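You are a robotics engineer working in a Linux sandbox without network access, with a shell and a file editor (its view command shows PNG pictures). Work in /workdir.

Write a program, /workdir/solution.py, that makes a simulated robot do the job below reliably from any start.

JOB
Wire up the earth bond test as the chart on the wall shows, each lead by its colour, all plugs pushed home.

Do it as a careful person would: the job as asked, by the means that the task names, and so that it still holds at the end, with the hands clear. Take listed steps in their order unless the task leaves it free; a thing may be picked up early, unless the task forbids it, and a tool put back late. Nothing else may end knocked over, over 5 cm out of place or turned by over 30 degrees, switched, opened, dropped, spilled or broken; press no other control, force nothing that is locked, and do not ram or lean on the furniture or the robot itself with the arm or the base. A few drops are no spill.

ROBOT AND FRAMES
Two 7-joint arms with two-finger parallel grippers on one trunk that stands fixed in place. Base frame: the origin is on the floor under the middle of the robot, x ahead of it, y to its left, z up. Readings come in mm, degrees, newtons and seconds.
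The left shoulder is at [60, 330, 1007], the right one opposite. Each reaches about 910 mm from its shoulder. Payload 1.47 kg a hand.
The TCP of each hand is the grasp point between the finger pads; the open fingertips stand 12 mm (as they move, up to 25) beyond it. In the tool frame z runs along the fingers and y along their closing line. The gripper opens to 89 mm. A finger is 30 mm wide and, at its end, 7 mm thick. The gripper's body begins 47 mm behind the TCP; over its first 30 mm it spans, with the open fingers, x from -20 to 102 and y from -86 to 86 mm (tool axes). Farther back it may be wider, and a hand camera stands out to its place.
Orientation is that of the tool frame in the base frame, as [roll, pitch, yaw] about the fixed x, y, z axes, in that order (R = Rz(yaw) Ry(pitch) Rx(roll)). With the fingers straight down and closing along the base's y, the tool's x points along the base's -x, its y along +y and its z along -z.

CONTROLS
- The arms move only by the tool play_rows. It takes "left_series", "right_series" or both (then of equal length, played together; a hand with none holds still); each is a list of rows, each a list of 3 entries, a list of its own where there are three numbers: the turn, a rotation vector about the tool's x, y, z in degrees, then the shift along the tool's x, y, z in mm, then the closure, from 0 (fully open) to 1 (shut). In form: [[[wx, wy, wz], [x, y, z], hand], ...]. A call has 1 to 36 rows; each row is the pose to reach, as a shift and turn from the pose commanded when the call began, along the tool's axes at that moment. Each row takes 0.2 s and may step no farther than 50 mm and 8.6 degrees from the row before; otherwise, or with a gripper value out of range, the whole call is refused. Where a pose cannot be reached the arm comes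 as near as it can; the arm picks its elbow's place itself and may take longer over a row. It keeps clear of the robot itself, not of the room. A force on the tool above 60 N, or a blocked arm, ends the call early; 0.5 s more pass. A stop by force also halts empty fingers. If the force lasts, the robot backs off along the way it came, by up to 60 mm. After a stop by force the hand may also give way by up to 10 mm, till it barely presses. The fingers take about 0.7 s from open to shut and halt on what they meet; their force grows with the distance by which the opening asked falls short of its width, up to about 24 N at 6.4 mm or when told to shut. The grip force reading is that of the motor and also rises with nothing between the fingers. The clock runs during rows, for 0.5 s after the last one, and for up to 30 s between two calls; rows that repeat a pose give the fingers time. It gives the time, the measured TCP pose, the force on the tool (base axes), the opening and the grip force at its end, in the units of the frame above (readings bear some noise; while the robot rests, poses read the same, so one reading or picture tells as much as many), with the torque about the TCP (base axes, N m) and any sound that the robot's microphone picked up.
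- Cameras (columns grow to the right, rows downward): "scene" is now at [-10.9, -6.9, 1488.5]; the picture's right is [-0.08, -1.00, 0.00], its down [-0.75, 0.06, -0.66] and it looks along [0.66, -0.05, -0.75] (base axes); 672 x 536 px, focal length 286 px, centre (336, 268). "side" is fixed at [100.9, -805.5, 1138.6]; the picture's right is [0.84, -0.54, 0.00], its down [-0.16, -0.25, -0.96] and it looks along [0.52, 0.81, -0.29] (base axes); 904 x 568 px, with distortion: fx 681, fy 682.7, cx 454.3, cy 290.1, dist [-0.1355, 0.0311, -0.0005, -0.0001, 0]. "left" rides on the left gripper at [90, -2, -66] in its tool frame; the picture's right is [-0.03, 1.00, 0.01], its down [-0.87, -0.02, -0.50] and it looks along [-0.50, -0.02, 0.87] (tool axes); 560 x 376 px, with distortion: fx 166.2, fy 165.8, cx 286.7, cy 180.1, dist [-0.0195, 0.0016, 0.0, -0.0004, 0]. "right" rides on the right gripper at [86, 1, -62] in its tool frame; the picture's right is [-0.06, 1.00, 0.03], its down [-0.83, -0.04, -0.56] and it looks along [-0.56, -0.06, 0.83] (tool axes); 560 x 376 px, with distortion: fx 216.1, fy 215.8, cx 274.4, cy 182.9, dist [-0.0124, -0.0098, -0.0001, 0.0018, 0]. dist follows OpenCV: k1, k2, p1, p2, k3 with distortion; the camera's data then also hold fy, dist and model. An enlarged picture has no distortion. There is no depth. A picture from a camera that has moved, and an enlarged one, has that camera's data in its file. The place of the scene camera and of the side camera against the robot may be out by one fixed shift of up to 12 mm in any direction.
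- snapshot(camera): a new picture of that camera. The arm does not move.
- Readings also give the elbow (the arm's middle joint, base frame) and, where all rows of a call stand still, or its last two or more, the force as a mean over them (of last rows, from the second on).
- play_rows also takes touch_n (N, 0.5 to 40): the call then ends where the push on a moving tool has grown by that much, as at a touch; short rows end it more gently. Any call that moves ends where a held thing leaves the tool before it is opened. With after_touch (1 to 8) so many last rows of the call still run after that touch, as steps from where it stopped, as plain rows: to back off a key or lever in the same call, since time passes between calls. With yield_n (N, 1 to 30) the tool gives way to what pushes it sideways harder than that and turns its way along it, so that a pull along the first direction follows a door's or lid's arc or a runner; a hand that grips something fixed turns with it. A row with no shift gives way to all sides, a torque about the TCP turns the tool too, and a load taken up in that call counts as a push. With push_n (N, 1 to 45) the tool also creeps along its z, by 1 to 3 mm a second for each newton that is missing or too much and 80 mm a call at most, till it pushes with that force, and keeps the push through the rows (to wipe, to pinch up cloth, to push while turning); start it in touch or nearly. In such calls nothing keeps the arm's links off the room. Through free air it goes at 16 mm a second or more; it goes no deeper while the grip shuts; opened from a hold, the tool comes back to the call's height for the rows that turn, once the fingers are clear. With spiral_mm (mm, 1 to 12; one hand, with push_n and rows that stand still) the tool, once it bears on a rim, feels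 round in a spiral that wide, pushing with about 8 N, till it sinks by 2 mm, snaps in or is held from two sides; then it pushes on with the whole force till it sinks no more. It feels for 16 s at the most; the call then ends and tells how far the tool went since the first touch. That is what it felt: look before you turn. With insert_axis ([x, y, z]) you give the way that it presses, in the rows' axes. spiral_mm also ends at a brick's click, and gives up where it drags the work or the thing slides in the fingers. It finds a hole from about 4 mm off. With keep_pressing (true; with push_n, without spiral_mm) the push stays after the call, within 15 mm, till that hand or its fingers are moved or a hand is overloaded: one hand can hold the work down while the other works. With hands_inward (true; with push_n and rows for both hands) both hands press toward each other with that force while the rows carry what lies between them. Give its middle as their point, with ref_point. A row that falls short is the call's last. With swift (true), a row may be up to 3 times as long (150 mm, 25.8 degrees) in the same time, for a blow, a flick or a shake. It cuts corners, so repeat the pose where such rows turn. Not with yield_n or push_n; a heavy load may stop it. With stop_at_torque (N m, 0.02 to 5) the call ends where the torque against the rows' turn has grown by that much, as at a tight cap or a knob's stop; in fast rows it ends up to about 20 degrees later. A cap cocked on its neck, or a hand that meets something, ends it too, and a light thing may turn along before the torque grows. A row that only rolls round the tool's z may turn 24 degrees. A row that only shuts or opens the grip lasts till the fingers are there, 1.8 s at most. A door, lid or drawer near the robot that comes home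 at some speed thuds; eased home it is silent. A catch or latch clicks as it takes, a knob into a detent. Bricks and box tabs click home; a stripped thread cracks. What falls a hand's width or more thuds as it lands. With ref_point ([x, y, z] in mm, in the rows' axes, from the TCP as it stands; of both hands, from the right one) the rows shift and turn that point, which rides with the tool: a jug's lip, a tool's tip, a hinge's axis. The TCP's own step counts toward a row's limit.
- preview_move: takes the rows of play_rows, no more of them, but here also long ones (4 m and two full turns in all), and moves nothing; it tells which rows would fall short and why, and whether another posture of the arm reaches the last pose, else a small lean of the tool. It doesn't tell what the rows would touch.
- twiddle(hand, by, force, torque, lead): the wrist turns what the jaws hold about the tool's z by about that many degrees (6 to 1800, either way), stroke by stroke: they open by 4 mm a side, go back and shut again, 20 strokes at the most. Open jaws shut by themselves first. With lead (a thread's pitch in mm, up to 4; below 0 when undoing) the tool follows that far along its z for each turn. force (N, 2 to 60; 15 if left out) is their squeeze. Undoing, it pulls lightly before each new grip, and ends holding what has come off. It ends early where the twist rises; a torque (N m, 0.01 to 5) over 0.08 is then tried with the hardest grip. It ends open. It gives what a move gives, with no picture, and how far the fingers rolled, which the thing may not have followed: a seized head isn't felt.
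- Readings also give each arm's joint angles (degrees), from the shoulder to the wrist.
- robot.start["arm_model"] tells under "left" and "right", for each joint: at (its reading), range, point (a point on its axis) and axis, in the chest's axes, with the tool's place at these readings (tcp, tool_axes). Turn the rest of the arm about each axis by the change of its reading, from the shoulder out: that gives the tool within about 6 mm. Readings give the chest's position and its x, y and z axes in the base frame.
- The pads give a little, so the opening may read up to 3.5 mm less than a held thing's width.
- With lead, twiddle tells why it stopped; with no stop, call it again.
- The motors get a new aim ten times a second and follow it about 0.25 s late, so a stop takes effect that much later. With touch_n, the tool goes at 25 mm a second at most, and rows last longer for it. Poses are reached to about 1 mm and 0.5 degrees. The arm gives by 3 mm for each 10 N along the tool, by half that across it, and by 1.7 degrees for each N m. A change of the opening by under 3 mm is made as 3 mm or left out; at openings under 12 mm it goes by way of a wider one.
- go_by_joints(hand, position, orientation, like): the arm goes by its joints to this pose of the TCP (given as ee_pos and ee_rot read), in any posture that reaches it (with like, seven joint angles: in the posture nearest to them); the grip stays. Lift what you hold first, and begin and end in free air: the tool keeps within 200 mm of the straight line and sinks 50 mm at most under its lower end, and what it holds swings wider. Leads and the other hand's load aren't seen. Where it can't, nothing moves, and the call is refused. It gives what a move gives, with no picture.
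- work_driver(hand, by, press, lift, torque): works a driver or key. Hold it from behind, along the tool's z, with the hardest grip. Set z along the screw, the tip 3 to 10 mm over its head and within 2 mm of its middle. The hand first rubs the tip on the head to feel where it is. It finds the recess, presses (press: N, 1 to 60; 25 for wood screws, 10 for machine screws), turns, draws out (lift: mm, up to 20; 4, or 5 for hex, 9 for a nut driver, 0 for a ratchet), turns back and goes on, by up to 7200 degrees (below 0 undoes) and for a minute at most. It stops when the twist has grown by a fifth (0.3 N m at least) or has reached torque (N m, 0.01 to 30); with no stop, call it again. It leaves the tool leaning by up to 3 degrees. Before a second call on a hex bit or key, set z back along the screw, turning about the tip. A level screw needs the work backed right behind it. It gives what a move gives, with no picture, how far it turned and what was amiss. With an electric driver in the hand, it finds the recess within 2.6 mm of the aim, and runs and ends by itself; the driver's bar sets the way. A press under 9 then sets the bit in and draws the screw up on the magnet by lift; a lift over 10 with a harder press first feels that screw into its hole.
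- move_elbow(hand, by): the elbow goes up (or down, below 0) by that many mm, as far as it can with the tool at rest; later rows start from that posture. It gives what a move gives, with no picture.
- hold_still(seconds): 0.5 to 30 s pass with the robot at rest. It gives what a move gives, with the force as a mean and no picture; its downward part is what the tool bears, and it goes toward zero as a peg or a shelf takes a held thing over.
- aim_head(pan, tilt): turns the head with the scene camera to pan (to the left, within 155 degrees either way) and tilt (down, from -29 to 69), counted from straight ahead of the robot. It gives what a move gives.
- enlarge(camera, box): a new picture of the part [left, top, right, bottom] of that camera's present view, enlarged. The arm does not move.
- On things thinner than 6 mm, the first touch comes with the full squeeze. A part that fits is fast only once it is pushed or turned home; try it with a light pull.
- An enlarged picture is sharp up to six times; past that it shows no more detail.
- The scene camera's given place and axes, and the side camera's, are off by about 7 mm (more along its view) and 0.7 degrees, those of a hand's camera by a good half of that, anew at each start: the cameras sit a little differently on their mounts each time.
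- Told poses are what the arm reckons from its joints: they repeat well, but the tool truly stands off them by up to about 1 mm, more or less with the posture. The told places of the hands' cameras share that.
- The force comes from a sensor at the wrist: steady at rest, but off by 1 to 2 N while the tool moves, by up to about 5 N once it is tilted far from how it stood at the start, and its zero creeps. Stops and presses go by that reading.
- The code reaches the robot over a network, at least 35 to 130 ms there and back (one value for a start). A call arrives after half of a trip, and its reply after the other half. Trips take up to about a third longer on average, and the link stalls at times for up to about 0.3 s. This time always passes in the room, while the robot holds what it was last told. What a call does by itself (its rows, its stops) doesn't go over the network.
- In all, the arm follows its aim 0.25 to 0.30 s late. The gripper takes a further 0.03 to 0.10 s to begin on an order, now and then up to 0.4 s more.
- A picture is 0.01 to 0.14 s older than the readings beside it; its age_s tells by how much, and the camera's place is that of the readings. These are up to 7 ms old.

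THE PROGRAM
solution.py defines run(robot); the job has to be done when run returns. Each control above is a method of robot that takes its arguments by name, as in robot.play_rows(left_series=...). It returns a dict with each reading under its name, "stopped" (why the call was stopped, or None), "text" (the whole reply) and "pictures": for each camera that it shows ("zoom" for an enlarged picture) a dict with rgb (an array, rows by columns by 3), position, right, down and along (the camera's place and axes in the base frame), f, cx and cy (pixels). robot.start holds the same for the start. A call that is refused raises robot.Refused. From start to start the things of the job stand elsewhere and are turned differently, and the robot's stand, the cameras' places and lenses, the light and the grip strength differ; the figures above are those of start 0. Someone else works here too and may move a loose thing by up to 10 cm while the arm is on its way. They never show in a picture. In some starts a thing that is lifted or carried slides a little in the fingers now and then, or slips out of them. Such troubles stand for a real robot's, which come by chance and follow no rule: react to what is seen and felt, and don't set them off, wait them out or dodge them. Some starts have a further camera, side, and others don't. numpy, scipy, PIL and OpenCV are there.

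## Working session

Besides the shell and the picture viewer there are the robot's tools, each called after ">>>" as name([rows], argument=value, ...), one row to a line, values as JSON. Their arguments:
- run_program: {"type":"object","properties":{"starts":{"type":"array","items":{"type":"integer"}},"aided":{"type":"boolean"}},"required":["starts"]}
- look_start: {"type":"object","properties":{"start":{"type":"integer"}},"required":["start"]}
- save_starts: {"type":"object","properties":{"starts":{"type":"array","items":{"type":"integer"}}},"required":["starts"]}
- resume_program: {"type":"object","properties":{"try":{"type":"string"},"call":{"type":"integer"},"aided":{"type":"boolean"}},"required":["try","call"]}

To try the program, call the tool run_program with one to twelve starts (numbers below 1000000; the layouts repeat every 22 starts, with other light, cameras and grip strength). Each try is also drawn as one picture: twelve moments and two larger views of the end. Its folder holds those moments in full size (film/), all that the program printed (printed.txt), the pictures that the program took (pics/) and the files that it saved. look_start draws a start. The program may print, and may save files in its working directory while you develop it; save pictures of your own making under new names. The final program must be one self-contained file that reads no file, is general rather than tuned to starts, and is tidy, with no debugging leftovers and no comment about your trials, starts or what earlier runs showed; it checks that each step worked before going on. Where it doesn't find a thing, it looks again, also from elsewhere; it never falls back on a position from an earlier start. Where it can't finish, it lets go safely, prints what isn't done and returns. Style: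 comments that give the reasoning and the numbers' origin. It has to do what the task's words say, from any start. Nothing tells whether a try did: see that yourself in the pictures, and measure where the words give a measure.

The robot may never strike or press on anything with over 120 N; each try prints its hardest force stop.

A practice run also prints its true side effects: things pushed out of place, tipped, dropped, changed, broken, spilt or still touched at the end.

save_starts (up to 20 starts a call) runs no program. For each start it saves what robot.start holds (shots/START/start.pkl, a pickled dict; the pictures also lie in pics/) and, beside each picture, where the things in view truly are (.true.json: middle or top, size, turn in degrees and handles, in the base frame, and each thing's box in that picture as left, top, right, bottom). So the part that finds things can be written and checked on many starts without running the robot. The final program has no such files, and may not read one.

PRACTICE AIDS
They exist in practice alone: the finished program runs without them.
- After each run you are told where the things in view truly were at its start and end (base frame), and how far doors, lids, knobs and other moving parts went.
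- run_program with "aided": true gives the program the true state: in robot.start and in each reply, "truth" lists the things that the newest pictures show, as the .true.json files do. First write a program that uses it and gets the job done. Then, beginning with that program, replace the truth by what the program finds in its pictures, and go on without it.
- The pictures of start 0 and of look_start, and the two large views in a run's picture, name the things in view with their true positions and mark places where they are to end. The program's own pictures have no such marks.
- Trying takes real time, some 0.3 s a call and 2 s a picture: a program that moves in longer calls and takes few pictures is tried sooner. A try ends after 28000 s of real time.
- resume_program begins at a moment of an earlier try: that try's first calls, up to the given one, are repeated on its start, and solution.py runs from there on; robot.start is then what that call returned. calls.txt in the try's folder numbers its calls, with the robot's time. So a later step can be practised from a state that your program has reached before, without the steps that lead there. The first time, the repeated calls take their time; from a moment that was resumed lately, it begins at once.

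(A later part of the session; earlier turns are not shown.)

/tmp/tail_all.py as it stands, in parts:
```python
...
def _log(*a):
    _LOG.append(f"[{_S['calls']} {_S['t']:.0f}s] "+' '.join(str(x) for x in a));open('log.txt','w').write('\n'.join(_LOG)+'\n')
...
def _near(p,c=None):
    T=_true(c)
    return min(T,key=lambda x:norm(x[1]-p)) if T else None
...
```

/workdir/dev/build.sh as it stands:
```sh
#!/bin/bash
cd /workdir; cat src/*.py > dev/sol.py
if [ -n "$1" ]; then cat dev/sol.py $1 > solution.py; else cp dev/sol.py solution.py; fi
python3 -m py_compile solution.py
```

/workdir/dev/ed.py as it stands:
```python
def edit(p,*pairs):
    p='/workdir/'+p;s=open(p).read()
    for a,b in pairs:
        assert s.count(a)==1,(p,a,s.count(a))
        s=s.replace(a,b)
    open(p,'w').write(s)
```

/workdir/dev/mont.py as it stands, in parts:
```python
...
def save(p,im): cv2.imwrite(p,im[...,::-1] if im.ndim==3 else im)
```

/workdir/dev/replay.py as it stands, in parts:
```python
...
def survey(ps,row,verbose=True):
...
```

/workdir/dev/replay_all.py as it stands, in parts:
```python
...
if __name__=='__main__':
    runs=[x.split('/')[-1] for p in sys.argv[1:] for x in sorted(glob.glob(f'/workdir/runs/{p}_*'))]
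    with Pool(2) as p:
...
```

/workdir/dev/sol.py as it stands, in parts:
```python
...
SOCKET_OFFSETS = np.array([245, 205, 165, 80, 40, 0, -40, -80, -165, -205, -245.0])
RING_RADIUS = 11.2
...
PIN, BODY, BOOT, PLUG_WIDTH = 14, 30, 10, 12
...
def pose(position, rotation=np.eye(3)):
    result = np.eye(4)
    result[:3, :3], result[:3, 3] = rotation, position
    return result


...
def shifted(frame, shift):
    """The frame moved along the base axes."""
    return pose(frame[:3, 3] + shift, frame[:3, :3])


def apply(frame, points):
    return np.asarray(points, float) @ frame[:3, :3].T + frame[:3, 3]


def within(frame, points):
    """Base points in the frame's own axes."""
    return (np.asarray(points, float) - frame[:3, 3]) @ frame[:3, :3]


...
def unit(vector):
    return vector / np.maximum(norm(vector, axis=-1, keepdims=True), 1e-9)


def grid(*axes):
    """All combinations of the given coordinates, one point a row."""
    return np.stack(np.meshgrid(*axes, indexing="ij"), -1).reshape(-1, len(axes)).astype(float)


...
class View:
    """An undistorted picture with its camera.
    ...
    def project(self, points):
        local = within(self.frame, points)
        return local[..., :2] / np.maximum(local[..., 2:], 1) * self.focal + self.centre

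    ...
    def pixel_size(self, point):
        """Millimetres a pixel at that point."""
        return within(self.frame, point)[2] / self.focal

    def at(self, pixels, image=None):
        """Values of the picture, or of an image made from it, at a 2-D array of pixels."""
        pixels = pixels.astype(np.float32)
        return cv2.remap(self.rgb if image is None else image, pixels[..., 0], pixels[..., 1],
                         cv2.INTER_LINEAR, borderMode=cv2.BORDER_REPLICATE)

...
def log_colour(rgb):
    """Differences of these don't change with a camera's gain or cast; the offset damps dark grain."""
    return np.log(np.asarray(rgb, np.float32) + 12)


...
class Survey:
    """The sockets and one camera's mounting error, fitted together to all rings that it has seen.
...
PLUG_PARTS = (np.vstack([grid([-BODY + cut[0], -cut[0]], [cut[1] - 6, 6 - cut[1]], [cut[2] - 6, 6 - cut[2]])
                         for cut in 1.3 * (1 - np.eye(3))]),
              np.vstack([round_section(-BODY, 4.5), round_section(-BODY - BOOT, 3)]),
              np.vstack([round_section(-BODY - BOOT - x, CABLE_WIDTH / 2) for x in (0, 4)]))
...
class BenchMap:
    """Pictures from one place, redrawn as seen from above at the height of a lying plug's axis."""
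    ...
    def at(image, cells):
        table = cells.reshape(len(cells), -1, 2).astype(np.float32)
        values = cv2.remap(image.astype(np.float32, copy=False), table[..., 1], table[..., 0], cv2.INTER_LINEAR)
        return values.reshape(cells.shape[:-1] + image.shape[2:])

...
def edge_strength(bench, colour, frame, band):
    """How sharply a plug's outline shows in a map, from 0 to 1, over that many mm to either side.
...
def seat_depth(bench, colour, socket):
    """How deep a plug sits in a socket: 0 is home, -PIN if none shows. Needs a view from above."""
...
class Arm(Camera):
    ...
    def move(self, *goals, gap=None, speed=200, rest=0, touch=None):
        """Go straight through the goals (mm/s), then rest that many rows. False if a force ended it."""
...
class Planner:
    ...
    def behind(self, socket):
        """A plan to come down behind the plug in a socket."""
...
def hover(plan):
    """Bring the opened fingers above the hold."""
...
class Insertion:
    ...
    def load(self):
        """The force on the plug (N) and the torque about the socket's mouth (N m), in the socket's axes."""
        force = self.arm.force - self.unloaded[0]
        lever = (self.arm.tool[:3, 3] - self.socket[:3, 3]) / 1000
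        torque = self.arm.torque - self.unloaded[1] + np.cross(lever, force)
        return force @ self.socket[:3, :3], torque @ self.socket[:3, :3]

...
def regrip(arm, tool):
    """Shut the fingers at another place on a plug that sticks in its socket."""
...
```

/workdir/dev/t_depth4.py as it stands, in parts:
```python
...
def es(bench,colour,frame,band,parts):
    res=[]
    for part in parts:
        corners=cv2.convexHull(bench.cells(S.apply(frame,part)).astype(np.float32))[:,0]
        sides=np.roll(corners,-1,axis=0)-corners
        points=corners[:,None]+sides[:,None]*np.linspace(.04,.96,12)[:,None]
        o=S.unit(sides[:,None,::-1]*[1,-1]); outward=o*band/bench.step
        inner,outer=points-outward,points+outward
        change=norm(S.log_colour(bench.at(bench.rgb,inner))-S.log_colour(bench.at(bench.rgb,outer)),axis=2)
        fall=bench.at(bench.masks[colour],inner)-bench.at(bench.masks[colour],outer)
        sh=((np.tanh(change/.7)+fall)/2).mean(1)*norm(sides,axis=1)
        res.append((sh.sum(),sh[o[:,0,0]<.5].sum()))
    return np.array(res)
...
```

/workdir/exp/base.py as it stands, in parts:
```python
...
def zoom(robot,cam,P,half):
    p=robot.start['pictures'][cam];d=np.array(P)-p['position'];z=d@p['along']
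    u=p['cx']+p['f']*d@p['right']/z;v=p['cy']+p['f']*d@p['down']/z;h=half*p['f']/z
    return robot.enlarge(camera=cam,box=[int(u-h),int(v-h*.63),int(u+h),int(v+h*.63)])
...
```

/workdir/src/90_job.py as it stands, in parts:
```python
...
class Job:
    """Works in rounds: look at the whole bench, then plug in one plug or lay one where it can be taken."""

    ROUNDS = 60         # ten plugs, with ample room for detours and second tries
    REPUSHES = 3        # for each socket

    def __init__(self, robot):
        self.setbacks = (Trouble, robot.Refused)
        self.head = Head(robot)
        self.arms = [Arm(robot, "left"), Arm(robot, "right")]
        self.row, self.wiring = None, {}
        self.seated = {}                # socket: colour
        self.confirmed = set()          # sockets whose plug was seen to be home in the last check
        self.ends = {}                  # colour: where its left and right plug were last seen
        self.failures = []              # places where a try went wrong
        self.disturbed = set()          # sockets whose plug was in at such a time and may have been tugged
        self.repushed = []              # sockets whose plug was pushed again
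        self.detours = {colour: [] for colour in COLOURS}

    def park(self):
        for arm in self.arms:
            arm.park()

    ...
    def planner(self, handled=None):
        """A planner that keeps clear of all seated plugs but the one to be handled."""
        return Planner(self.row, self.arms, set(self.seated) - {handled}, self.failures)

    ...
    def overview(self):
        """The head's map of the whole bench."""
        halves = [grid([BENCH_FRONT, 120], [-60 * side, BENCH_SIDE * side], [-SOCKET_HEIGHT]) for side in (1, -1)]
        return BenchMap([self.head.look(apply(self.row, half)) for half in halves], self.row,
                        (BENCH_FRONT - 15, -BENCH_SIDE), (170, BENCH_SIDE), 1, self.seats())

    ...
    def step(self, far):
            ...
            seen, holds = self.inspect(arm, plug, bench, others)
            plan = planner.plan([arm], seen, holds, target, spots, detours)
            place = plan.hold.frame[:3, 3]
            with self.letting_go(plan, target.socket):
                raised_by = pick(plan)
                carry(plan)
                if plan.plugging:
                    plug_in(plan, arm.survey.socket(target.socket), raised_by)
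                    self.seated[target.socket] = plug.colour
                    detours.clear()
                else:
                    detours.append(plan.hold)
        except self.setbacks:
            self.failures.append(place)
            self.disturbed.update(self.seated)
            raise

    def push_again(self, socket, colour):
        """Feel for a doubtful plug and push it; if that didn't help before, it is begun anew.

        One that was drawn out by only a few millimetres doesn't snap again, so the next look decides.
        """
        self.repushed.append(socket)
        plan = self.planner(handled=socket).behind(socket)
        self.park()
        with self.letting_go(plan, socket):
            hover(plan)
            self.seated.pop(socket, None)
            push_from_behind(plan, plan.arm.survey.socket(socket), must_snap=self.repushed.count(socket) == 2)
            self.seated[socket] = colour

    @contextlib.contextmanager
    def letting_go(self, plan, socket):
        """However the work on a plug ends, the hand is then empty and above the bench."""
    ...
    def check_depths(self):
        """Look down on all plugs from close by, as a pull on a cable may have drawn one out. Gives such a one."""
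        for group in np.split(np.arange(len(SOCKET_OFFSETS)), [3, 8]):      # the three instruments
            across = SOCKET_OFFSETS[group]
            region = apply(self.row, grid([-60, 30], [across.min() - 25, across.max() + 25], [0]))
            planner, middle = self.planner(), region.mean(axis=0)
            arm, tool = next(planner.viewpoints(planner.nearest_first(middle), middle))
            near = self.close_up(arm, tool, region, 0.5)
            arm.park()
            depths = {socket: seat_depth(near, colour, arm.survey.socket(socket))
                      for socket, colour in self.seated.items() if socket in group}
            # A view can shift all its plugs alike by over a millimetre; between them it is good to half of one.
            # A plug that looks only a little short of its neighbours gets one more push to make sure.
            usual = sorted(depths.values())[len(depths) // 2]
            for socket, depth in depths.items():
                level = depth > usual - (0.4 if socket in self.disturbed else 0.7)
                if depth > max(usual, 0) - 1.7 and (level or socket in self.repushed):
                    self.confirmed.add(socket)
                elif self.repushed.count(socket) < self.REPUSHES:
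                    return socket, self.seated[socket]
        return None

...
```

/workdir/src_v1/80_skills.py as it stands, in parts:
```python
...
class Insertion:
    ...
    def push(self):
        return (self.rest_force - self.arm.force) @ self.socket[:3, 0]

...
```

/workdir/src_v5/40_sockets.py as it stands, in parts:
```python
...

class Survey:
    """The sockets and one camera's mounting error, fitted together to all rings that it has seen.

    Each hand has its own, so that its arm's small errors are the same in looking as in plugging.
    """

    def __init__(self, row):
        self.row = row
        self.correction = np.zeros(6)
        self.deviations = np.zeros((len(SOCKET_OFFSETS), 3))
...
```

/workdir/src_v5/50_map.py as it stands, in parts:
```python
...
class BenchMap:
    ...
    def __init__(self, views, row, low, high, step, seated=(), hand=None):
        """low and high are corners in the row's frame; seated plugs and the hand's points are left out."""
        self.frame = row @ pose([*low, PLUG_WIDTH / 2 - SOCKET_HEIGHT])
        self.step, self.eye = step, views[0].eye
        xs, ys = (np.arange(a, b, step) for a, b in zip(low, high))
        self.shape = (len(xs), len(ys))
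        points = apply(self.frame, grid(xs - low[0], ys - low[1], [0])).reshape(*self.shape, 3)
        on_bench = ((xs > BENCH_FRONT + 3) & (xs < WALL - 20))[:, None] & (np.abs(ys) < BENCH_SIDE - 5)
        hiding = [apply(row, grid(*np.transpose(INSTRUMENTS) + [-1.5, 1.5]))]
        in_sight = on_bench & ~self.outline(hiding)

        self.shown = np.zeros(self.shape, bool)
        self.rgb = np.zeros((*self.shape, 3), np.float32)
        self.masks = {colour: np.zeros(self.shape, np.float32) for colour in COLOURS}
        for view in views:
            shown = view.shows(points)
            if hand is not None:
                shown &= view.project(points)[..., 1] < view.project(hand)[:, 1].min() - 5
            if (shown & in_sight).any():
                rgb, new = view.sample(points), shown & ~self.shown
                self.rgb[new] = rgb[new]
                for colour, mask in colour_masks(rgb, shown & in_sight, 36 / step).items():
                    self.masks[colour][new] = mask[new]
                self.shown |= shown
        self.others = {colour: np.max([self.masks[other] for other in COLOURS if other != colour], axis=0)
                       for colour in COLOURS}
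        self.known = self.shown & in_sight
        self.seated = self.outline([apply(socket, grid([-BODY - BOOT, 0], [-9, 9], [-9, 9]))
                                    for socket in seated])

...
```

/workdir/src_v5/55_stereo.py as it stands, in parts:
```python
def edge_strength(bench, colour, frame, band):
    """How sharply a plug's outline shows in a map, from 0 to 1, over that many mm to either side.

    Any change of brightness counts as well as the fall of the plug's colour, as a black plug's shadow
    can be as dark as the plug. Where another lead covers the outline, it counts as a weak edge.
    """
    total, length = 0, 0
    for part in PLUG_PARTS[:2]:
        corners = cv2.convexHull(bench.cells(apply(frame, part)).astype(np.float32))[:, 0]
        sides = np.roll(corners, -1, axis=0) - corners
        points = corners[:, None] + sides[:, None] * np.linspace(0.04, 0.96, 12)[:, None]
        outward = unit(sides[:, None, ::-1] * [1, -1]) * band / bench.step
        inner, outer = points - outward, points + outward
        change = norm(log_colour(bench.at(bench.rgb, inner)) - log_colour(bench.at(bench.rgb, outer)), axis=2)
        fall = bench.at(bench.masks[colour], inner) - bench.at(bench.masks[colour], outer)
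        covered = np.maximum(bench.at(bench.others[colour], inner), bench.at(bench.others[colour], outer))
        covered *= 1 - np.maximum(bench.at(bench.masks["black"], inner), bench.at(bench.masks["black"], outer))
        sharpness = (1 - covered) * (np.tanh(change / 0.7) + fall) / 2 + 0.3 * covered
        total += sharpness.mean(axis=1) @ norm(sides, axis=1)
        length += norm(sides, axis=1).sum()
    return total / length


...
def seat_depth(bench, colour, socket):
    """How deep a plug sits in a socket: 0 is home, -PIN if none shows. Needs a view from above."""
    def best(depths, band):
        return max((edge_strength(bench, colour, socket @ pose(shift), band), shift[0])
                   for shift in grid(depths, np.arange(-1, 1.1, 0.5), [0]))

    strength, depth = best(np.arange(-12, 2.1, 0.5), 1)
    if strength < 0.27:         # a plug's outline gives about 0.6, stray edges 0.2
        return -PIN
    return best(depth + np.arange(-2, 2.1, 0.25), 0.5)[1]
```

View /workdir/view/r3312.png

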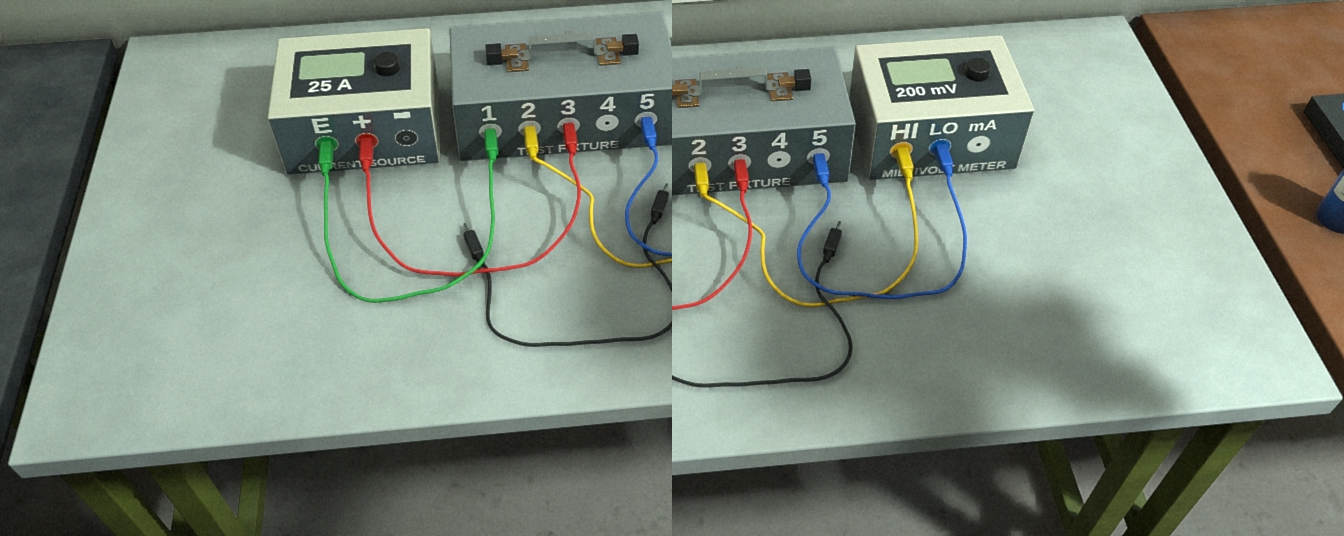

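```bash
cd /workdir/dev; python3 - <<'EOF'
from ed import edit
edit('src/90_job.py',
('''        self.disturbed = set()          # sockets whose plug was in at such a time and may have been tugged
''',''),
('''        self.confirmed = set() ''','''        self.leeway = {}                # socket: one of the three limits above
        self.confirmed = set() '''),
('''    REPUSHES = 3        # for each socket
''','''    REPUSHES = 3        # for each socket
    # How far a plug may seem to stand out from its neighbours without getting another push. That is seen
    # to about 0.5 mm, and a plug snaps in 1.5 mm short of its stop.
    AFTER_MISHAP, AFTER_SNAP, AFTER_REPUSH = 0.4, 0.7, 1.7
'''),
('''                    self.seated[target.socket] = plug.colour
''','''                    self.seated[target.socket], self.leeway[target.socket] = plug.colour, self.AFTER_SNAP
'''),
('''            self.disturbed.update(self.seated)
''','''            self.leeway = dict.fromkeys(self.seated, self.AFTER_MISHAP)     # their leads may have been tugged
'''),
('''            self.seated[socket] = colour
''','''            self.seated[socket], self.leeway[socket] = colour, self.AFTER_REPUSH
'''),
('''            # A view can shift all its plugs alike by over a millimetre; between them it is good to half of one.
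            # A plug that looks only a little short of its neighbours gets one more push to make sure.
''','''            # A view can shift all its plugs alike by over a millimetre, so they are compared with each other.
'''),
('''                level = depth > usual - (0.4 if socket in self.disturbed else 0.7)
                if depth > max(usual, 0) - 1.7 and (level or socket in self.repushed):
''','''                if depth > max(usual - self.leeway[socket], -self.AFTER_REPUSH):
'''))
EOF
cat tail_fault.py | head -50
cat > tail_short.py <<'EOF'

# draw some seated plugs out by a little before the last check
_cd=Job.check_depths
def _short(s):
    if not _S.get('drawn'):
        _S['drawn']=True
        for socket in (0,2,6,8):
            plan=s.planner(handled=socket).behind(socket); s.park(); arm=plan.arm; S=arm.survey.socket(socket)
            with s.letting_go(plan,socket):
                hover(plan); held=inv(plan.hold.frame)@plan.approach[-1]
                regrip(arm,S@pose([-20,0,0])@held)
                t0,a0=arm.tool,arm.aim
                for k in range(1,30):
                    arm.move(shifted(a0,-0.3*k*S[:3,0]),speed=5,rest=1)
                    if (t0-arm.tool)[:3,3]@S[:3,0]>1.2: break
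                _log('DRAWN',socket,round((t0-arm.tool)[:3,3]@S[:3,0],1),arm.force)
        s.park(); s.overview()
        _log('TRUE',' '.join(f"{i}:{within(S,t[1])[0]+13:.1f}" for c in s.wiring for i in s.wiring[c] for S in [s.head.survey.socket(i)] for t in [_near(S[:3,3],c)]))
    return _cd(s)
Job.check_depths=_short
EOF
cat tail_dbg.py tail_short.py > /tmp/tail_all.py; cd ..; dev/build.sh /tmp/tail_all.py
```

```text
# ================= fault injection
_F={'plug':0,'blind':0,'pulled':0}
_pick=pick
def pick(plan):
    if not plan.plugging: return _pick(plan)
    _F['plug']+=1;d={2:7}.get(_F['plug'],0)
    if not d: return _pick(plan)
    _log('FAULT shift',d)
    keep=plan.approach;plan.approach=[shifted(a,d*plan.hold.frame[:3,0]) for a in keep]
    try: return _pick(plan)
    finally: plan.approach=keep
_carry=carry
def carry(plan):
    if plan.plugging and _F['plug'] in ():
        _log('FAULT slip');n=2 if _F['plug']==1 else 4
        for g in plan.carry[:n]: plan.arm.move(g,touch=8)
        plan.arm.move(gap=30,rest=2);plan.arm.move(gap=0,rest=2);plan.carry=plan.carry[n:]
    return _carry(plan)
_plugs=BenchMap.plugs
def _pl(s,c):
    j=_S['job']
    if c=='blue' and len(j.open_sockets(c))==2 and s.shape[1]>900: return []
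    if c=='green' and len(j.open_sockets(c))==1 and not _F['blind']: return []
    return _plugs(s,c)

_wrap(BenchMap,'far_end',after=lambda r,s,c,*a:_F.update(blind=1))
_cd=Job.check_depths
def _pull(s,socket,by):
    _log('FAULT pull',socket,by)
    c=s.seated.pop(socket);plan=s.planner().behind(socket);s.seated[socket]=c;arm=plan.arm;hover(plan);S=arm.survey.socket(socket)
    held=inv(plan.hold.frame)@plan.approach[-1]
    arm.move(S@pose([-20,0,30])@held);regrip(arm,S@pose([-20,0,0])@held)
    x0=arm.tool[:3,3]@S[:3,0]
    while x0-arm.tool[:3,3]@S[:3,0]<by: arm.move(shifted(arm.aim,-(1.5 if by<10 else 10)*S[:3,0]),speed=20)
    arm.move(arm.tool,rest=1)
    s.withdraw(arm);s.park()
def _cd2(s):
    _F['pulled']+=1
    if _F['pulled']==1:
        _pull(s,6,2);_pull(s,8,2);_pull(s,1,40);raise Trouble('pulled')
    return _cd(s)
Job.check_depths=_cd2
```

>>> run_program(starts=[3307,3304], aided=true)

```text
start 3307: the program ran to its end; ended at 986 s after 585 calls; force stops 0; side effects: none; picture: runs/038_start3307/film.png
truly, at the start (base frame, mm): green lead middle [396.0, 210.0, 748.0]; green plug middle [487.0, 291.0, 752.0], turned -51.0 degrees; green plug middle [502.0, 165.0, 752.0], turned -80.0 degrees; red lead middle [430.0, -18.0, 748.0]; red plug middle [524.0, 32.0, 752.0], turned -58.0 degrees; red plug middle [513.0, -41.0, 752.0], turned -121.0 degrees; black lead middle [377.0, -135.0, 750.0]; black plug middle [490.0, -104.0, 752.0], turned -97.0 degrees; black plug middle [464.0, -128.0, 752.0], turned -69.0 degrees; yellow lead middle [406.0, -227.0, 750.0]; yellow plug middle [512.0, -205.0, 752.0], turned -93.0 degrees; yellow plug middle [509.0, -261.0, 752.0], turned -93.0 degrees; blue lead middle [387.0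, -409.0, 748.0]; blue plug middle [472.0, -381.0, 752.0], turned -101.0 degrees; blue plug middle [510.0, -455.0, 752.0], turned -96.0 degrees
truly, at the end (base frame, mm): green lead middle [521.0, 77.0, 763.0]; green plug middle [623.0, 142.0, 789.0], turned -94.0 degrees; green plug middle [611.0, -22.0, 789.0], turned -94.0 degrees; red lead middle [523.0, 5.0, 761.0]; red plug middle [620.0, 102.0, 789.0], turned -94.0 degrees; red plug middle [606.0, -102.0, 789.0], turned -94.0 degrees; black lead middle [524.0, -16.0, 767.0]; black plug middle [617.0, 63.0, 789.0], turned -94.0 degrees; black plug middle [603.0, -142.0, 789.0], turned -94.0 degrees; yellow lead middle [506.0, -148.0, 765.0]; yellow plug middle [609.0, -62.0, 789.0], turned -93.0 degrees; yellow plug middle [595.0, -267.0, 789.0], turned -94.0 degrees; blue lead middle [494.0, -236.0, 765.0]; blue plug middle [600.0, -182.0, 789.0], turned -94.0 degrees; blue plug middle [592.0, -307.0, 789.0], turned -94.0 degrees; round brush middle [316.0, -733.0, 795.0], turned -71.0 degrees
All five leads are plugged in as the chart shows.
seated 10 maps 17

start 3304: the program ran to its end; ended at 972 s after 541 calls; force stops 0; side effects: none; picture: runs/038_start3304/film.png
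truly, at the start (base frame, mm): green lead middle [357.0, 411.0, 741.0]; green plug middle [439.0, 481.0, 744.0], turned -64.0 degrees; green plug middle [463.0, 431.0, 744.0], turned -64.0 degrees; red lead middle [361.0, 340.0, 743.0]; red plug middle [477.0, 387.0, 745.0], turned -113.0 degrees; red plug middle [456.0, 290.0, 744.0], turned -91.0 degrees; black lead middle [430.0, 213.0, 741.0]; black plug middle [553.0, 245.0, 744.0], turned -84.0 degrees; black plug middle [512.0, 145.0, 744.0], turned -125.0 degrees; yellow lead middle [459.0, -61.0, 741.0]; yellow plug middle [577.0, -22.0, 744.0], turned -86.0 degrees; yellow plug middle [546.0, -82.0, 744.0], turned -78.0 degrees; blue lead middle [464.0, -253.0, 741.0]; blue plug middle [507.0, -138.0, 744.0], turned -27.0 degrees; blue plug middle [592.0, -247.0, 744.0], turned -78.0 degrees
truly, at the end (base frame, mm): green lead middle [474.0, 276.0, 757.0]; green plug middle [570.0, 365.0, 781.0], turned -87.0 degrees; green plug middle [580.0, 201.0, 781.0], turned -87.0 degrees; red lead middle [482.0, 207.0, 757.0]; red plug middle [573.0, 325.0, 781.0], turned -87.0 degrees; red plug middle [584.0, 121.0, 781.0], turned -87.0 degrees; black lead middle [487.0, 172.0, 754.0]; black plug middle [574.0, 285.0, 781.0], turned -87.0 degrees; black plug middle [587.0, 81.0, 781.0], turned -87.0 degrees; yellow lead middle [492.0, 54.0, 755.0]; yellow plug middle [582.0, 160.0, 781.0], turned -86.0 degrees; yellow plug middle [593.0, -44.0, 781.0], turned -87.0 degrees; blue lead middle [491.0, -25.0, 756.0]; blue plug middle [589.0, 41.0, 781.0], turned -87.0 degrees; blue plug middle [595.0, -84.0, 781.0], turned -87.0 degrees; round brush middle [395.0, -588.0, 788.0], turned -67.0 degrees
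All five leads are plugged in as the chart shows.
seated 10 maps 17
```

```bash
cd /workdir; dev/build.sh; for s in 3307 3304; do sed -n '/DRAWN 0/,$p' runs/038_start$s/log.txt | cut -c1-170; echo; done
```

```text
[338 617s] DRAWN 0 1.9 [ 5.2  0.7 -0.6]
[364 654s] DRAWN 2 1.6 [ 5.7  0.3 -0.6]
[389 690s] DRAWN 6 2.4 [4.8 0.8 0.7]
[418 728s] DRAWN 8 2.4 [6.3 0.2 0.6]
[425 740s] TRUE 0:-2.4 3:-0.9 1:-0.6 5:-0.3 2:-1.9 6:-2.5 4:-0.1 8:-2.7 7:-0.7 9:0.1
[433 758s] DEPTHS 0.5 -1.5 -1.0 -0.25 -0.25 -2.75 0.0 -0.25
[433 758s] FINISH (6, 'black')
[457 786s]     play_rows ['stopped in row 2 (right hand): the arm was blocked; the commanded pose is now the measured one']
[458 787s]   ins p0 | -1.0/5 0.9/4 1.2/8 1.3/14y-2 1.4/18y-2 1.3/22y-2 1.3/24 1.8/29 3.0/30 4.7/30 5.7/32 5.8/38 5.8/39y-2 5.6/40 5.5/39 5.3/41y-2 5.0/39 4.8/5 turn [ 4.4
[477 824s] DEPTHS 1.25 -1.5 -1.25 0.0 -0.25 0.0 0.0 0.0 -2.25 0.5
[477 824s] FINISH (8, 'yellow')
[500 851s]     play_rows ['stopped in row 2 (right hand): the arm was blocked; the commanded pose is now the measured one']
[501 852s]   ins p0 | 0.5/6 2.8/8 2.6/11 2.7/14 2.8/21y-2M1,1 2.7/24 2.7/27 3.9/30 5.2/31 5.8/35y-2 5.7/39 5.7/39 5.8/41y-2 5.5/40 5.2/42y-3 4.9/39y-2 4.6/4y-2 turn [ 4.1
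[512 872s] DEPTHS 0.25 -1.75 -1.5
[512 872s] FINISH (0, 'green')
[534 900s]   ins p0 | -0.0/4 1.5/5 1.7/10 1.7/16y2 1.7/17 1.8/25y2M1,-0 1.7/26 1.9/29 3.8/29 5.5/33y2 5.3/38y2 5.1/39y2 5.0/41y2M2,0 4.9/40y2 4.5/42y2 turn [5.1 0.6] true
[545 921s] DEPTHS 0.25 -1.5 1.5
[545 921s] FINISH (2, 'black')
[566 947s]   ins p0 | 0.8/4 1.6/7 2.4/11y2 2.5/17y2 2.5/18 2.4/25y2 2.5/28y3 3.0/29 4.9/31 5.5/33 5.6/37 5.4/40y3 5.2/40y2 5.1/42y2M2,0 turn [2.2 0. ] true [-0.9  1.1 -1.
[585 986s] DEPTHS 0.25 0.5 0.5 -0.25 -0.25 0.0 -0.25 -0.25 0.25 0.0
[585 986s] END -0.4 -0.9 -0.6 -0.3 -0.9 -0.5 -0.1 0.3 -0.7 0.1

[373 701s] DRAWN 0 1.3 [ 5.2 -0.3 -0.1]
[395 733s] DRAWN 2 1.3 [ 4.5 -3.5  0.2]
[418 768s] DRAWN 6 2.1 [ 4.5 -0.8  0.1]
[442 805s] DRAWN 8 1.5 [4.2 0.6 0.1]
[449 819s] TRUE 0:-2.2 3:-0.5 1:-1.3 5:-0.5 2:-2.3 6:-2.5 4:-0.6 8:-0.9 7:0.4 9:0.1
[457 836s] DEPTHS -1.5 -0.25 -1.5 -2.5 -0.25 -0.5 -0.25 -0.5
[457 836s] FINISH (6, 'black')
[479 864s]     play_rows ['stopped in row 3 (left hand): the arm was blocked; the commanded pose is now the measured one']
[480 865s]   ins p0 | 1.4/4 2.6/7y2 2.7/10 2.4/16y3M1,-1 2.7/16 2.8/19 2.8/26y2M1,-1 2.5/28y2 2.3/32 2.2/35y2 2.1/38y2 2.3/38 2.1/39 2.0/39 1.6/39M2,-0 1.3/3y2 turn [ 3.5
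[499 903s] DEPTHS -1.5 -0.25 -1.25 0.0 0.0 0.0 0.0 0.25 0.75 2.25
[499 903s] FINISH (8, 'yellow')
[521 932s]     play_rows ['stopped in row 3 (right hand): the arm was blocked; the commanded pose is now the measured one']
[522 933s]   ins p0 | -0.8/4 0.1/5 0.4/11y-3 0.4/14y-2 0.4/17y-2 0.4/24y-4 0.2/24 0.2/28y-3 0.1/32 0.1/37y-2 -0.1/39y-2 -0.1/40y-2 -0.4/39 -0.9/39M1,-0 -1.3/40 -1.7/3 tur
[541 972s] DEPTHS -1.5 -0.25 -1.5 -0.25 -0.25 -0.25 -0.25 0.0 3.0 2.5
[541 972s] END -2.2 -0.5 -1.3 -0.5 -2.3 0.4 -0.6 0.1 0.4 0.1
```

```bash
cd /workdir/dev; ls ../runs/038_start3304/*.pkl | sed 's/.*\///' | tail -32 | tr '\n' ' '; cat > t_out.py <<'EOF'
import pickle,glob,numpy as np,cv2,lib
import sol as S
from PIL import Image
run='/workdir/runs/038_start3304/'
st=pickle.load(open(sorted(glob.glob(run+'state*.pkl'))[0],'rb'))
ims=[]
for f in ('m16p','m17p'):
    views,a,seated,truth=pickle.load(open(run+f+'.pkl','rb'))
    d=dict(views[0]); d['rgb']=cv2.imdecode(d['rgb'],1); v=S.View(d); near=S.BenchMap([v],*a)
    sv=S.Survey(st['sv'][2][0]); sv.deviations=st['sv'][2][2]
    im=cv2.resize(d['rgb'],None,fx=1.6,fy=1.6)
    for i,c in ((8,'yellow'),(9,'blue')):
        so=sv.socket(i)
        print(f,i,np.array([max(S.edge_strength(near,c,so@S.pose([x,y,0]),1) for y in np.arange(-1,1.1,.5)) for x in np.arange(-3,3.1,.5)]))
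        for part in S.PLUG_PARTS[:2]:
            cv2.polylines(im,[cv2.convexHull(((v.project(S.apply(so,part))+.5)*1.6).astype(np.int32))],True,(255,0,255),1)
    ims.append(im)
Image.fromarray(np.hstack(ims)).save('../view/out.png')
EOF
python3 t_out.py
```

```text
m12n.pkl m13f.pkl m13n.pkl m14f.pkl m15f.pkl m15n.pkl m15o.pkl m16f.pkl m16n.pkl m16o.pkl m16p.pkl m17f.pkl m17n.pkl m17o.pkl m17p.pkl state100.pkl state124.pkl state143.pkl state167.pkl state191.pkl state215.pkl state239.pkl state264.pkl state283.pkl state311.pkl state335.pkl state359.pkl state449.pkl state487.pkl state529.pkl state56.pkl state81.pkl m16p 8 [0.48 0.5  0.53 0.55 0.56 0.58 0.61 0.66 0.66 0.65 0.64 0.6  0.57]
m16p 9 [0.45 0.47 0.48 0.51 0.54 0.57 0.59 0.6  0.62 0.65 0.67 0.67 0.68]
m17p 8 [0.43 0.44 0.45 0.47 0.49 0.52 0.54 0.55 0.56 0.58 0.62 0.64 0.64]
m17p 9 [0.46 0.47 0.49 0.51 0.54 0.57 0.59 0.61 0.63 0.66 0.68 0.68 0.69]
```

View /workdir/view/out.png

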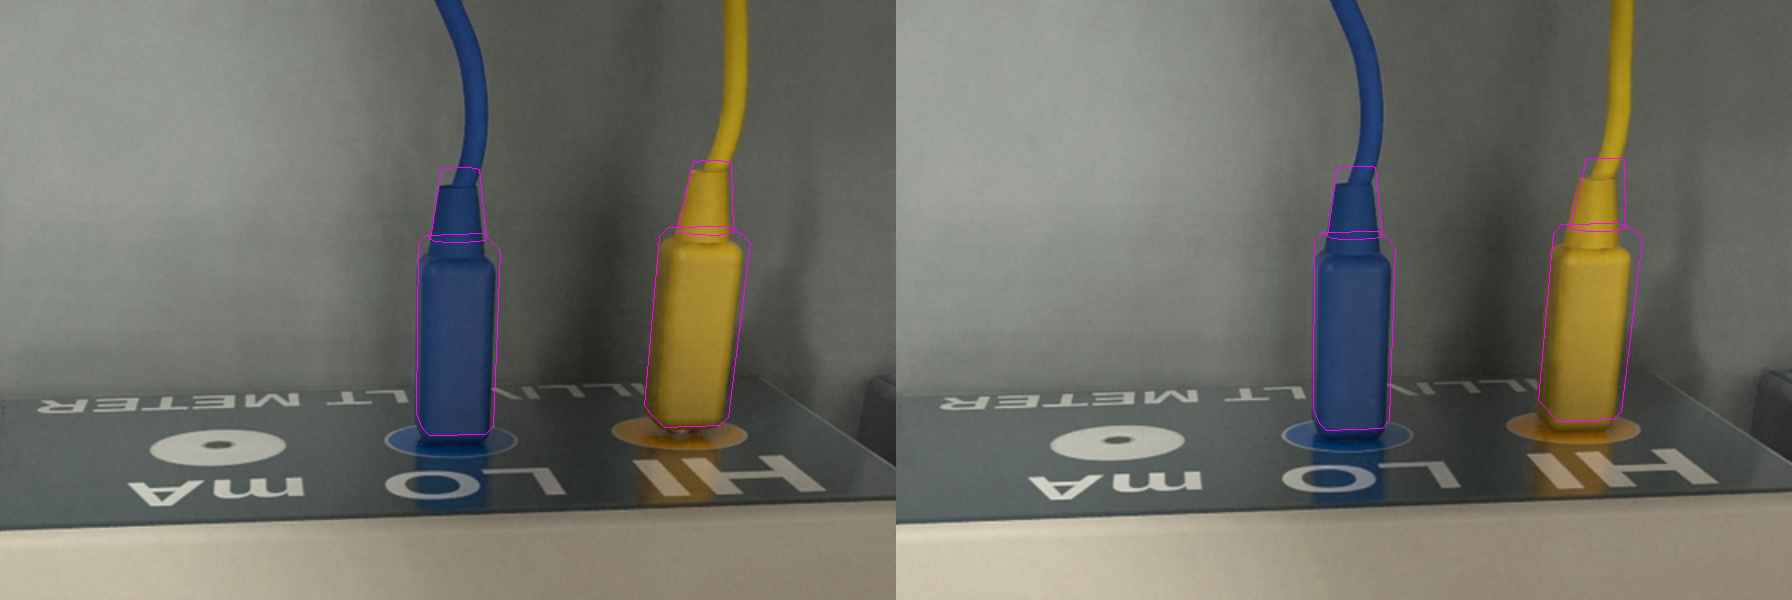

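```bash
cd /workdir/dev; ls /tmp/surv_* | wc -l; cat > t_rim.py <<'EOF'
import os
os.environ['OMP_NUM_THREADS']='1'; os.environ['OPENBLAS_NUM_THREADS']='1'
import pickle,glob,numpy as np,cv2,lib
cv2.setNumThreads(1)
import sol as S
from sol import *
from multiprocessing import Pool
W={0:'green',1:'red',2:'black',3:'green',4:'yellow',5:'red',6:'black',7:'blue',8:'yellow',9:'blue'}
shifts=grid(np.arange(-4,4.1,.25),np.arange(-4,4.1,.25),[0])
def rim_scores(view,socket,a,b):
    angles=np.linspace(-.5,np.pi+.5,40)
    rim=RING_RADIUS*np.column_stack([0*angles,np.cos(angles),np.sin(angles)])
    px=view.project(apply(socket,shifts[:,None]+rim))
    out=unit(np.gradient(px,axis=1)[...,::-1]*[1,-1]); out*=np.sign((out[0]*(px[0]-px[0].mean(0))).sum())
    out/=view.pixel_size(socket[:3,3])
    br=log_colour(view.rgb.max(axis=2))
    return np.clip(view.at(px-a*out,br)-view.at(px+b*out,br),-.3,.3).mean(axis=1)
def one(run):
    L,R=pickle.load(open(f'/tmp/surv_{run}.pkl','rb')); rows=[]
    for f,grp in zip(sorted(glob.glob(f'/workdir/runs/{run}/pics/*zoom.png'))[-3:],([0,1,2],[3,4,5,6,7],[8,9,10])):
        ac=SOCKET_OFFSETS[grp]; s=L if apply(L.row,[-15,ac.mean(),0])[1]>=0 else R
        v=View(lib.load(f),s.correction); near=BenchMap([v],s.row,(-80,ac.min()-45),(50,ac.max()+45),.5)
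        sc={i:rim_scores(v,s.socket(i),.3,.4) for i in grp}; com=shifts[sum(sc.values()).argmax()]
        for i in grp:
            if i in W:
                own=shifts[sc[i].argmax()]
                rows.append([int(run[-4:]),i,seat_depth(near,W[i],s.socket(i)),seat_depth(near,W[i],s.socket(i)@pose(com)),seat_depth(near,W[i],s.socket(i)@pose(own)),com[0],com[1],sc[i].max()])
    return rows
if __name__=='__main__':
    runs=[x[10:-4] for x in sorted(glob.glob('/tmp/surv_*')) if '2219' not in x]
    with Pool(2) as p: A=np.array(sum(p.map(one,runs),[]))
    np.save('rim.npy',A); print(len(runs))
    for i in range(10):
        B=A[A[:,1]==i]; print(i,*[f'| {B[:,k].mean():.2f} {B[:,k].std():.2f} {B[:,k].min():.2f} {B[:,k].max():.2f}' for k in (2,3,4)],'score min %.2f'%B[:,7].min())
    print(A[(A[:,3]<-.8)|(A[:,3]>1.3)]); print(A[(A[:,0]==3312)&(A[:,1]==6)])
EOF
time python3 t_rim.py
```

```text
44
44
0 | 0.89 0.56 -0.50 2.00 | 0.40 0.40 -0.75 1.00 | 0.56 0.36 -0.25 1.25 score min 0.18
1 | 0.35 0.58 -0.75 1.75 | -0.09 0.40 -0.75 0.75 | 0.04 0.37 -0.75 1.00 score min 0.20
2 | 0.23 0.44 -0.50 1.25 | -0.21 0.24 -0.75 0.50 | -0.24 0.22 -0.75 0.50 score min 0.08
3 | -0.20 0.35 -0.75 0.75 | -0.32 0.16 -0.50 0.00 | -0.31 0.14 -0.75 0.00 score min 0.20
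4 | -0.07 0.39 -1.00 1.00 | -0.19 0.19 -0.75 0.00 | -0.14 0.17 -0.75 0.00 score min 0.22
5 | -0.11 0.38 -1.00 0.50 | -0.24 0.15 -0.50 0.00 | -0.23 0.15 -0.50 0.00 score min 0.22
6 | -0.04 0.35 -0.75 0.50 | -0.16 0.25 -1.25 0.25 | -0.15 0.22 -1.00 0.25 score min 0.21
7 | -0.18 0.40 -1.00 0.75 | -0.30 0.19 -0.75 0.00 | -0.34 0.17 -0.75 0.00 score min 0.16
8 | -0.04 0.49 -1.50 1.00 | -0.07 0.31 -1.75 0.50 | -0.03 0.30 -1.50 0.75 score min 0.19
9 | -0.07 0.47 -1.50 1.00 | -0.06 0.18 -0.75 0.25 | -0.08 0.20 -1.00 0.25 score min 0.17
[[1015.      8.     -1.5    -1.75   -1.5     0.25    0.25    0.29]
 [3312.      6.     -0.5    -1.25   -1.      0.75    0.      0.29]]
[[3312.      6.     -0.5    -1.25   -1.      0.75    0.      0.29]]
real	0m41.895s
user	1m15.487s
sys	0m0.296s
```

```bash
cd /workdir/dev; export OMP_NUM_THREADS=1 OPENBLAS_NUM_THREADS=1; sed -i "s/for x in sorted(glob.glob(f'\/workdir\/runs\/{p}_\*'))\]/for x in sorted(glob.glob(f'\/workdir\/runs\/{p}_*')) if '2219' not in x]/" replay_all.py; python3 replay_all.py 030 031 >/dev/null
python3 - <<'EOF'
from ed import edit
edit('src/55_stereo.py',
('def edge_strength(bench, colour, frame, band):','def edge_strength(bench, colour, frame, band, parts=PLUG_PARTS[:2]):'),
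('    for part in PLUG_PARTS[:2]:\n','    for part in parts:\n'),
('''    def best(depths, band):
        return max((edge_strength(bench, colour, socket @ pose(shift), band), shift[0])
                   for shift in grid(depths, np.arange(-1, 1.1, 0.5), [0]))

    strength, depth = best(np.arange(-12, 2.1, 0.5), 1)
''','''    def best(depths, band, front):
        parts = [np.minimum(part, [front, np.inf, np.inf]) for part in PLUG_PARTS[:2]]
        return max((edge_strength(bench, colour, socket @ pose(shift), band, parts), shift[0])
                   for shift in grid(depths, np.arange(-1, 1.1, 0.5), [0]))

    strength, depth = best(np.arange(-12, 2.1, 0.5), 1, 0)
'''),
('''    return best(depth + np.arange(-2, 2.1, 0.25), 0.5)[1]
''','''    # The front of a plug blends into its mirror image in the panel, so the rear half is measured.
    return best(depth + np.arange(-2, 2.1, 0.25), 0.5, -BODY / 2)[1]
'''))
EOF
cd ..; dev/build.sh; cd dev; python3 t_rim.py; python3 -c "
import numpy as np
A=np.load('rim.npy')
for k in (3,4): print(dict(zip(*[x.tolist() for x in np.unique(A[:,k],return_counts=True)])))
print(abs(A[:,5:7]).max(0))"
```

```text
65
0 | 0.58 0.59 -0.75 1.75 | 0.08 0.33 -0.50 0.75 | 0.22 0.31 -0.50 0.75 score min 0.16
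1 | 0.29 0.45 -0.50 1.50 | -0.16 0.22 -0.75 0.50 | -0.01 0.18 -0.75 0.25 score min 0.20
2 | 0.30 0.46 -0.75 1.50 | -0.16 0.20 -0.75 0.50 | -0.64 2.39 -14.00 0.25 score min 0.07
3 | 0.27 0.41 -0.50 1.25 | 0.14 0.25 -0.50 0.75 | 0.18 0.25 -0.50 0.75 score min 0.20
4 | 0.05 0.41 -1.00 1.00 | -0.03 0.28 -0.75 1.00 | -0.01 0.26 -0.75 1.00 score min 0.22
5 | 0.07 0.39 -0.75 1.00 | -0.07 0.18 -0.50 0.25 | -0.05 0.18 -0.50 0.25 score min 0.22
6 | 0.06 0.38 -0.75 1.25 | -0.06 0.25 -1.25 0.25 | -0.08 0.21 -1.00 0.25 score min 0.21
7 | 0.26 0.45 -0.75 1.25 | 0.16 0.21 -0.25 0.75 | 0.11 0.25 -0.25 0.50 score min 0.16
8 | 0.02 0.46 -1.50 1.00 | -0.03 0.29 -1.75 0.25 | -0.00 0.26 -1.50 0.25 score min 0.19
9 | 0.01 0.45 -1.25 1.25 | -0.03 0.16 -0.50 0.25 | -0.05 0.19 -0.75 0.25 score min 0.17
[[1015.      8.     -1.5    -1.75   -1.5     0.25    0.25    0.29]
 [3312.      6.     -0.5    -1.25   -1.      0.75    0.      0.29]]
[[3312.      6.     -0.5    -1.25   -1.      0.75    0.      0.29]]
{-1.75: 1, -1.25: 1, -0.75: 5, -0.5: 28, -0.25: 164, 0.0: 301, 0.25: 104, 0.5: 37, 0.75: 8, 1.0: 1}
{-14.0: 2, -1.5: 1, -1.0: 1, -0.75: 5, -0.5: 15, -0.25: 149, 0.0: 319, 0.25: 104, 0.5: 39, 0.75: 14, 1.0: 1}
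[1.5  1.25]
```

```bash
cd /workdir; cp src_v5/90_job.py src/90_job.py; cd dev; python3 - <<'EOF'
from ed import edit
edit('src/50_map.py',
("self.step, self.eye = step, views[0].eye","self.step, self.views, self.eye = step, views, views[0].eye"))
edit('src/40_sockets.py',
('''class Survey:
''','''def view_offset(view, sockets):
    """How far off their frames a view from above shows these sockets, by the rims that plugs leave bare.

    The arm's error in pointing the camera can shift a whole view by 2 or 3 mm.
    """
    angles = np.linspace(-0.5, np.pi + 0.5, 40)
    rim = RING_RADIUS * np.column_stack([np.zeros_like(angles), np.cos(angles), np.sin(angles)])
    span = np.arange(-5, 5.1, 0.25)
    shifts, brightness, score = grid(span, span, [0]), log_colour(view.rgb.max(axis=2)), 0
    for socket in sockets:
        pixels = view.project(apply(socket, shifts[:, None] + rim))
        outward = unit(np.gradient(pixels, axis=1)[..., ::-1] * [1, -1]) / view.pixel_size(socket[:3, 3])
        fall = view.at(pixels - 0.3 * outward, brightness) - view.at(pixels + 0.4 * outward, brightness)
        score = score + np.clip(fall, -0.3, 0.3).sum(axis=1)
    return pose(shifts[score.argmax()])


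class Survey:
'''))
edit('src/90_job.py',
('''            depths = {socket: seat_depth(near, colour, arm.survey.socket(socket))
                      for socket, colour in self.seated.items() if socket in group}
            # A view can shift all its plugs alike by over a millimetre; between them it is good to half of one.
            # A plug that looks only a little short of its neighbours gets one more push to make sure.
            usual = sorted(depths.values())[len(depths) // 2]
            for socket, depth in depths.items():
                if depth > max(usual, 0) - 1.7 and (depth > usual - 0.9 or socket in self.repushed):
''','''            offset = view_offset(near.views[0], map(arm.survey.socket, group))
            for socket in sorted(self.seated.keys() & group.tolist()):
                depth = seat_depth(near, self.seated[socket], arm.survey.socket(socket) @ offset)
                # Depths scatter by 0.3 mm. Twice that earns one more push; four times that is never home.
                if depth > (-1.2 if socket in self.repushed else -0.6):
'''))
EOF
cd ..; dev/build.sh; cd dev; sed -e 's/com=shifts\[sum(sc.values()).argmax()\]/com=view_offset(near.views[0],map(s.socket,np.array(grp)))[:3,3]/' t_rim.py > t_rim2.py; python3 t_rim2.py | cut -c1-60; cat tail_dbg.py tail_short.py > /tmp/tail_all.py; cd ..; dev/build.sh /tmp/tail_all.py
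```

```text
65
0 | 0.58 0.59 -0.75 1.75 | 0.08 0.33 -0.50 0.75 | 0.22 0.31 
1 | 0.29 0.45 -0.50 1.50 | -0.16 0.22 -0.75 0.50 | -0.01 0.1
2 | 0.30 0.46 -0.75 1.50 | -0.16 0.20 -0.75 0.50 | -0.64 2.3
3 | 0.27 0.41 -0.50 1.25 | 0.14 0.25 -0.50 0.75 | 0.18 0.25 
4 | 0.05 0.41 -1.00 1.00 | -0.03 0.28 -0.75 1.00 | -0.01 0.2
5 | 0.07 0.39 -0.75 1.00 | -0.07 0.18 -0.50 0.25 | -0.05 0.1
6 | 0.06 0.38 -0.75 1.25 | -0.06 0.25 -1.25 0.25 | -0.08 0.2
7 | 0.26 0.45 -0.75 1.25 | 0.16 0.21 -0.25 0.75 | 0.11 0.25 
8 | 0.02 0.46 -1.50 1.00 | -0.03 0.29 -1.75 0.25 | -0.00 0.2
9 | 0.01 0.45 -1.25 1.25 | -0.03 0.16 -0.50 0.25 | -0.05 0.1
[[1015.      8.     -1.5    -1.75   -1.5     0.25    0.25   
 [3312.      6.     -0.5    -1.25   -1.      0.75    0.     
[[3312.      6.     -0.5    -1.25   -1.      0.75    0.     
```

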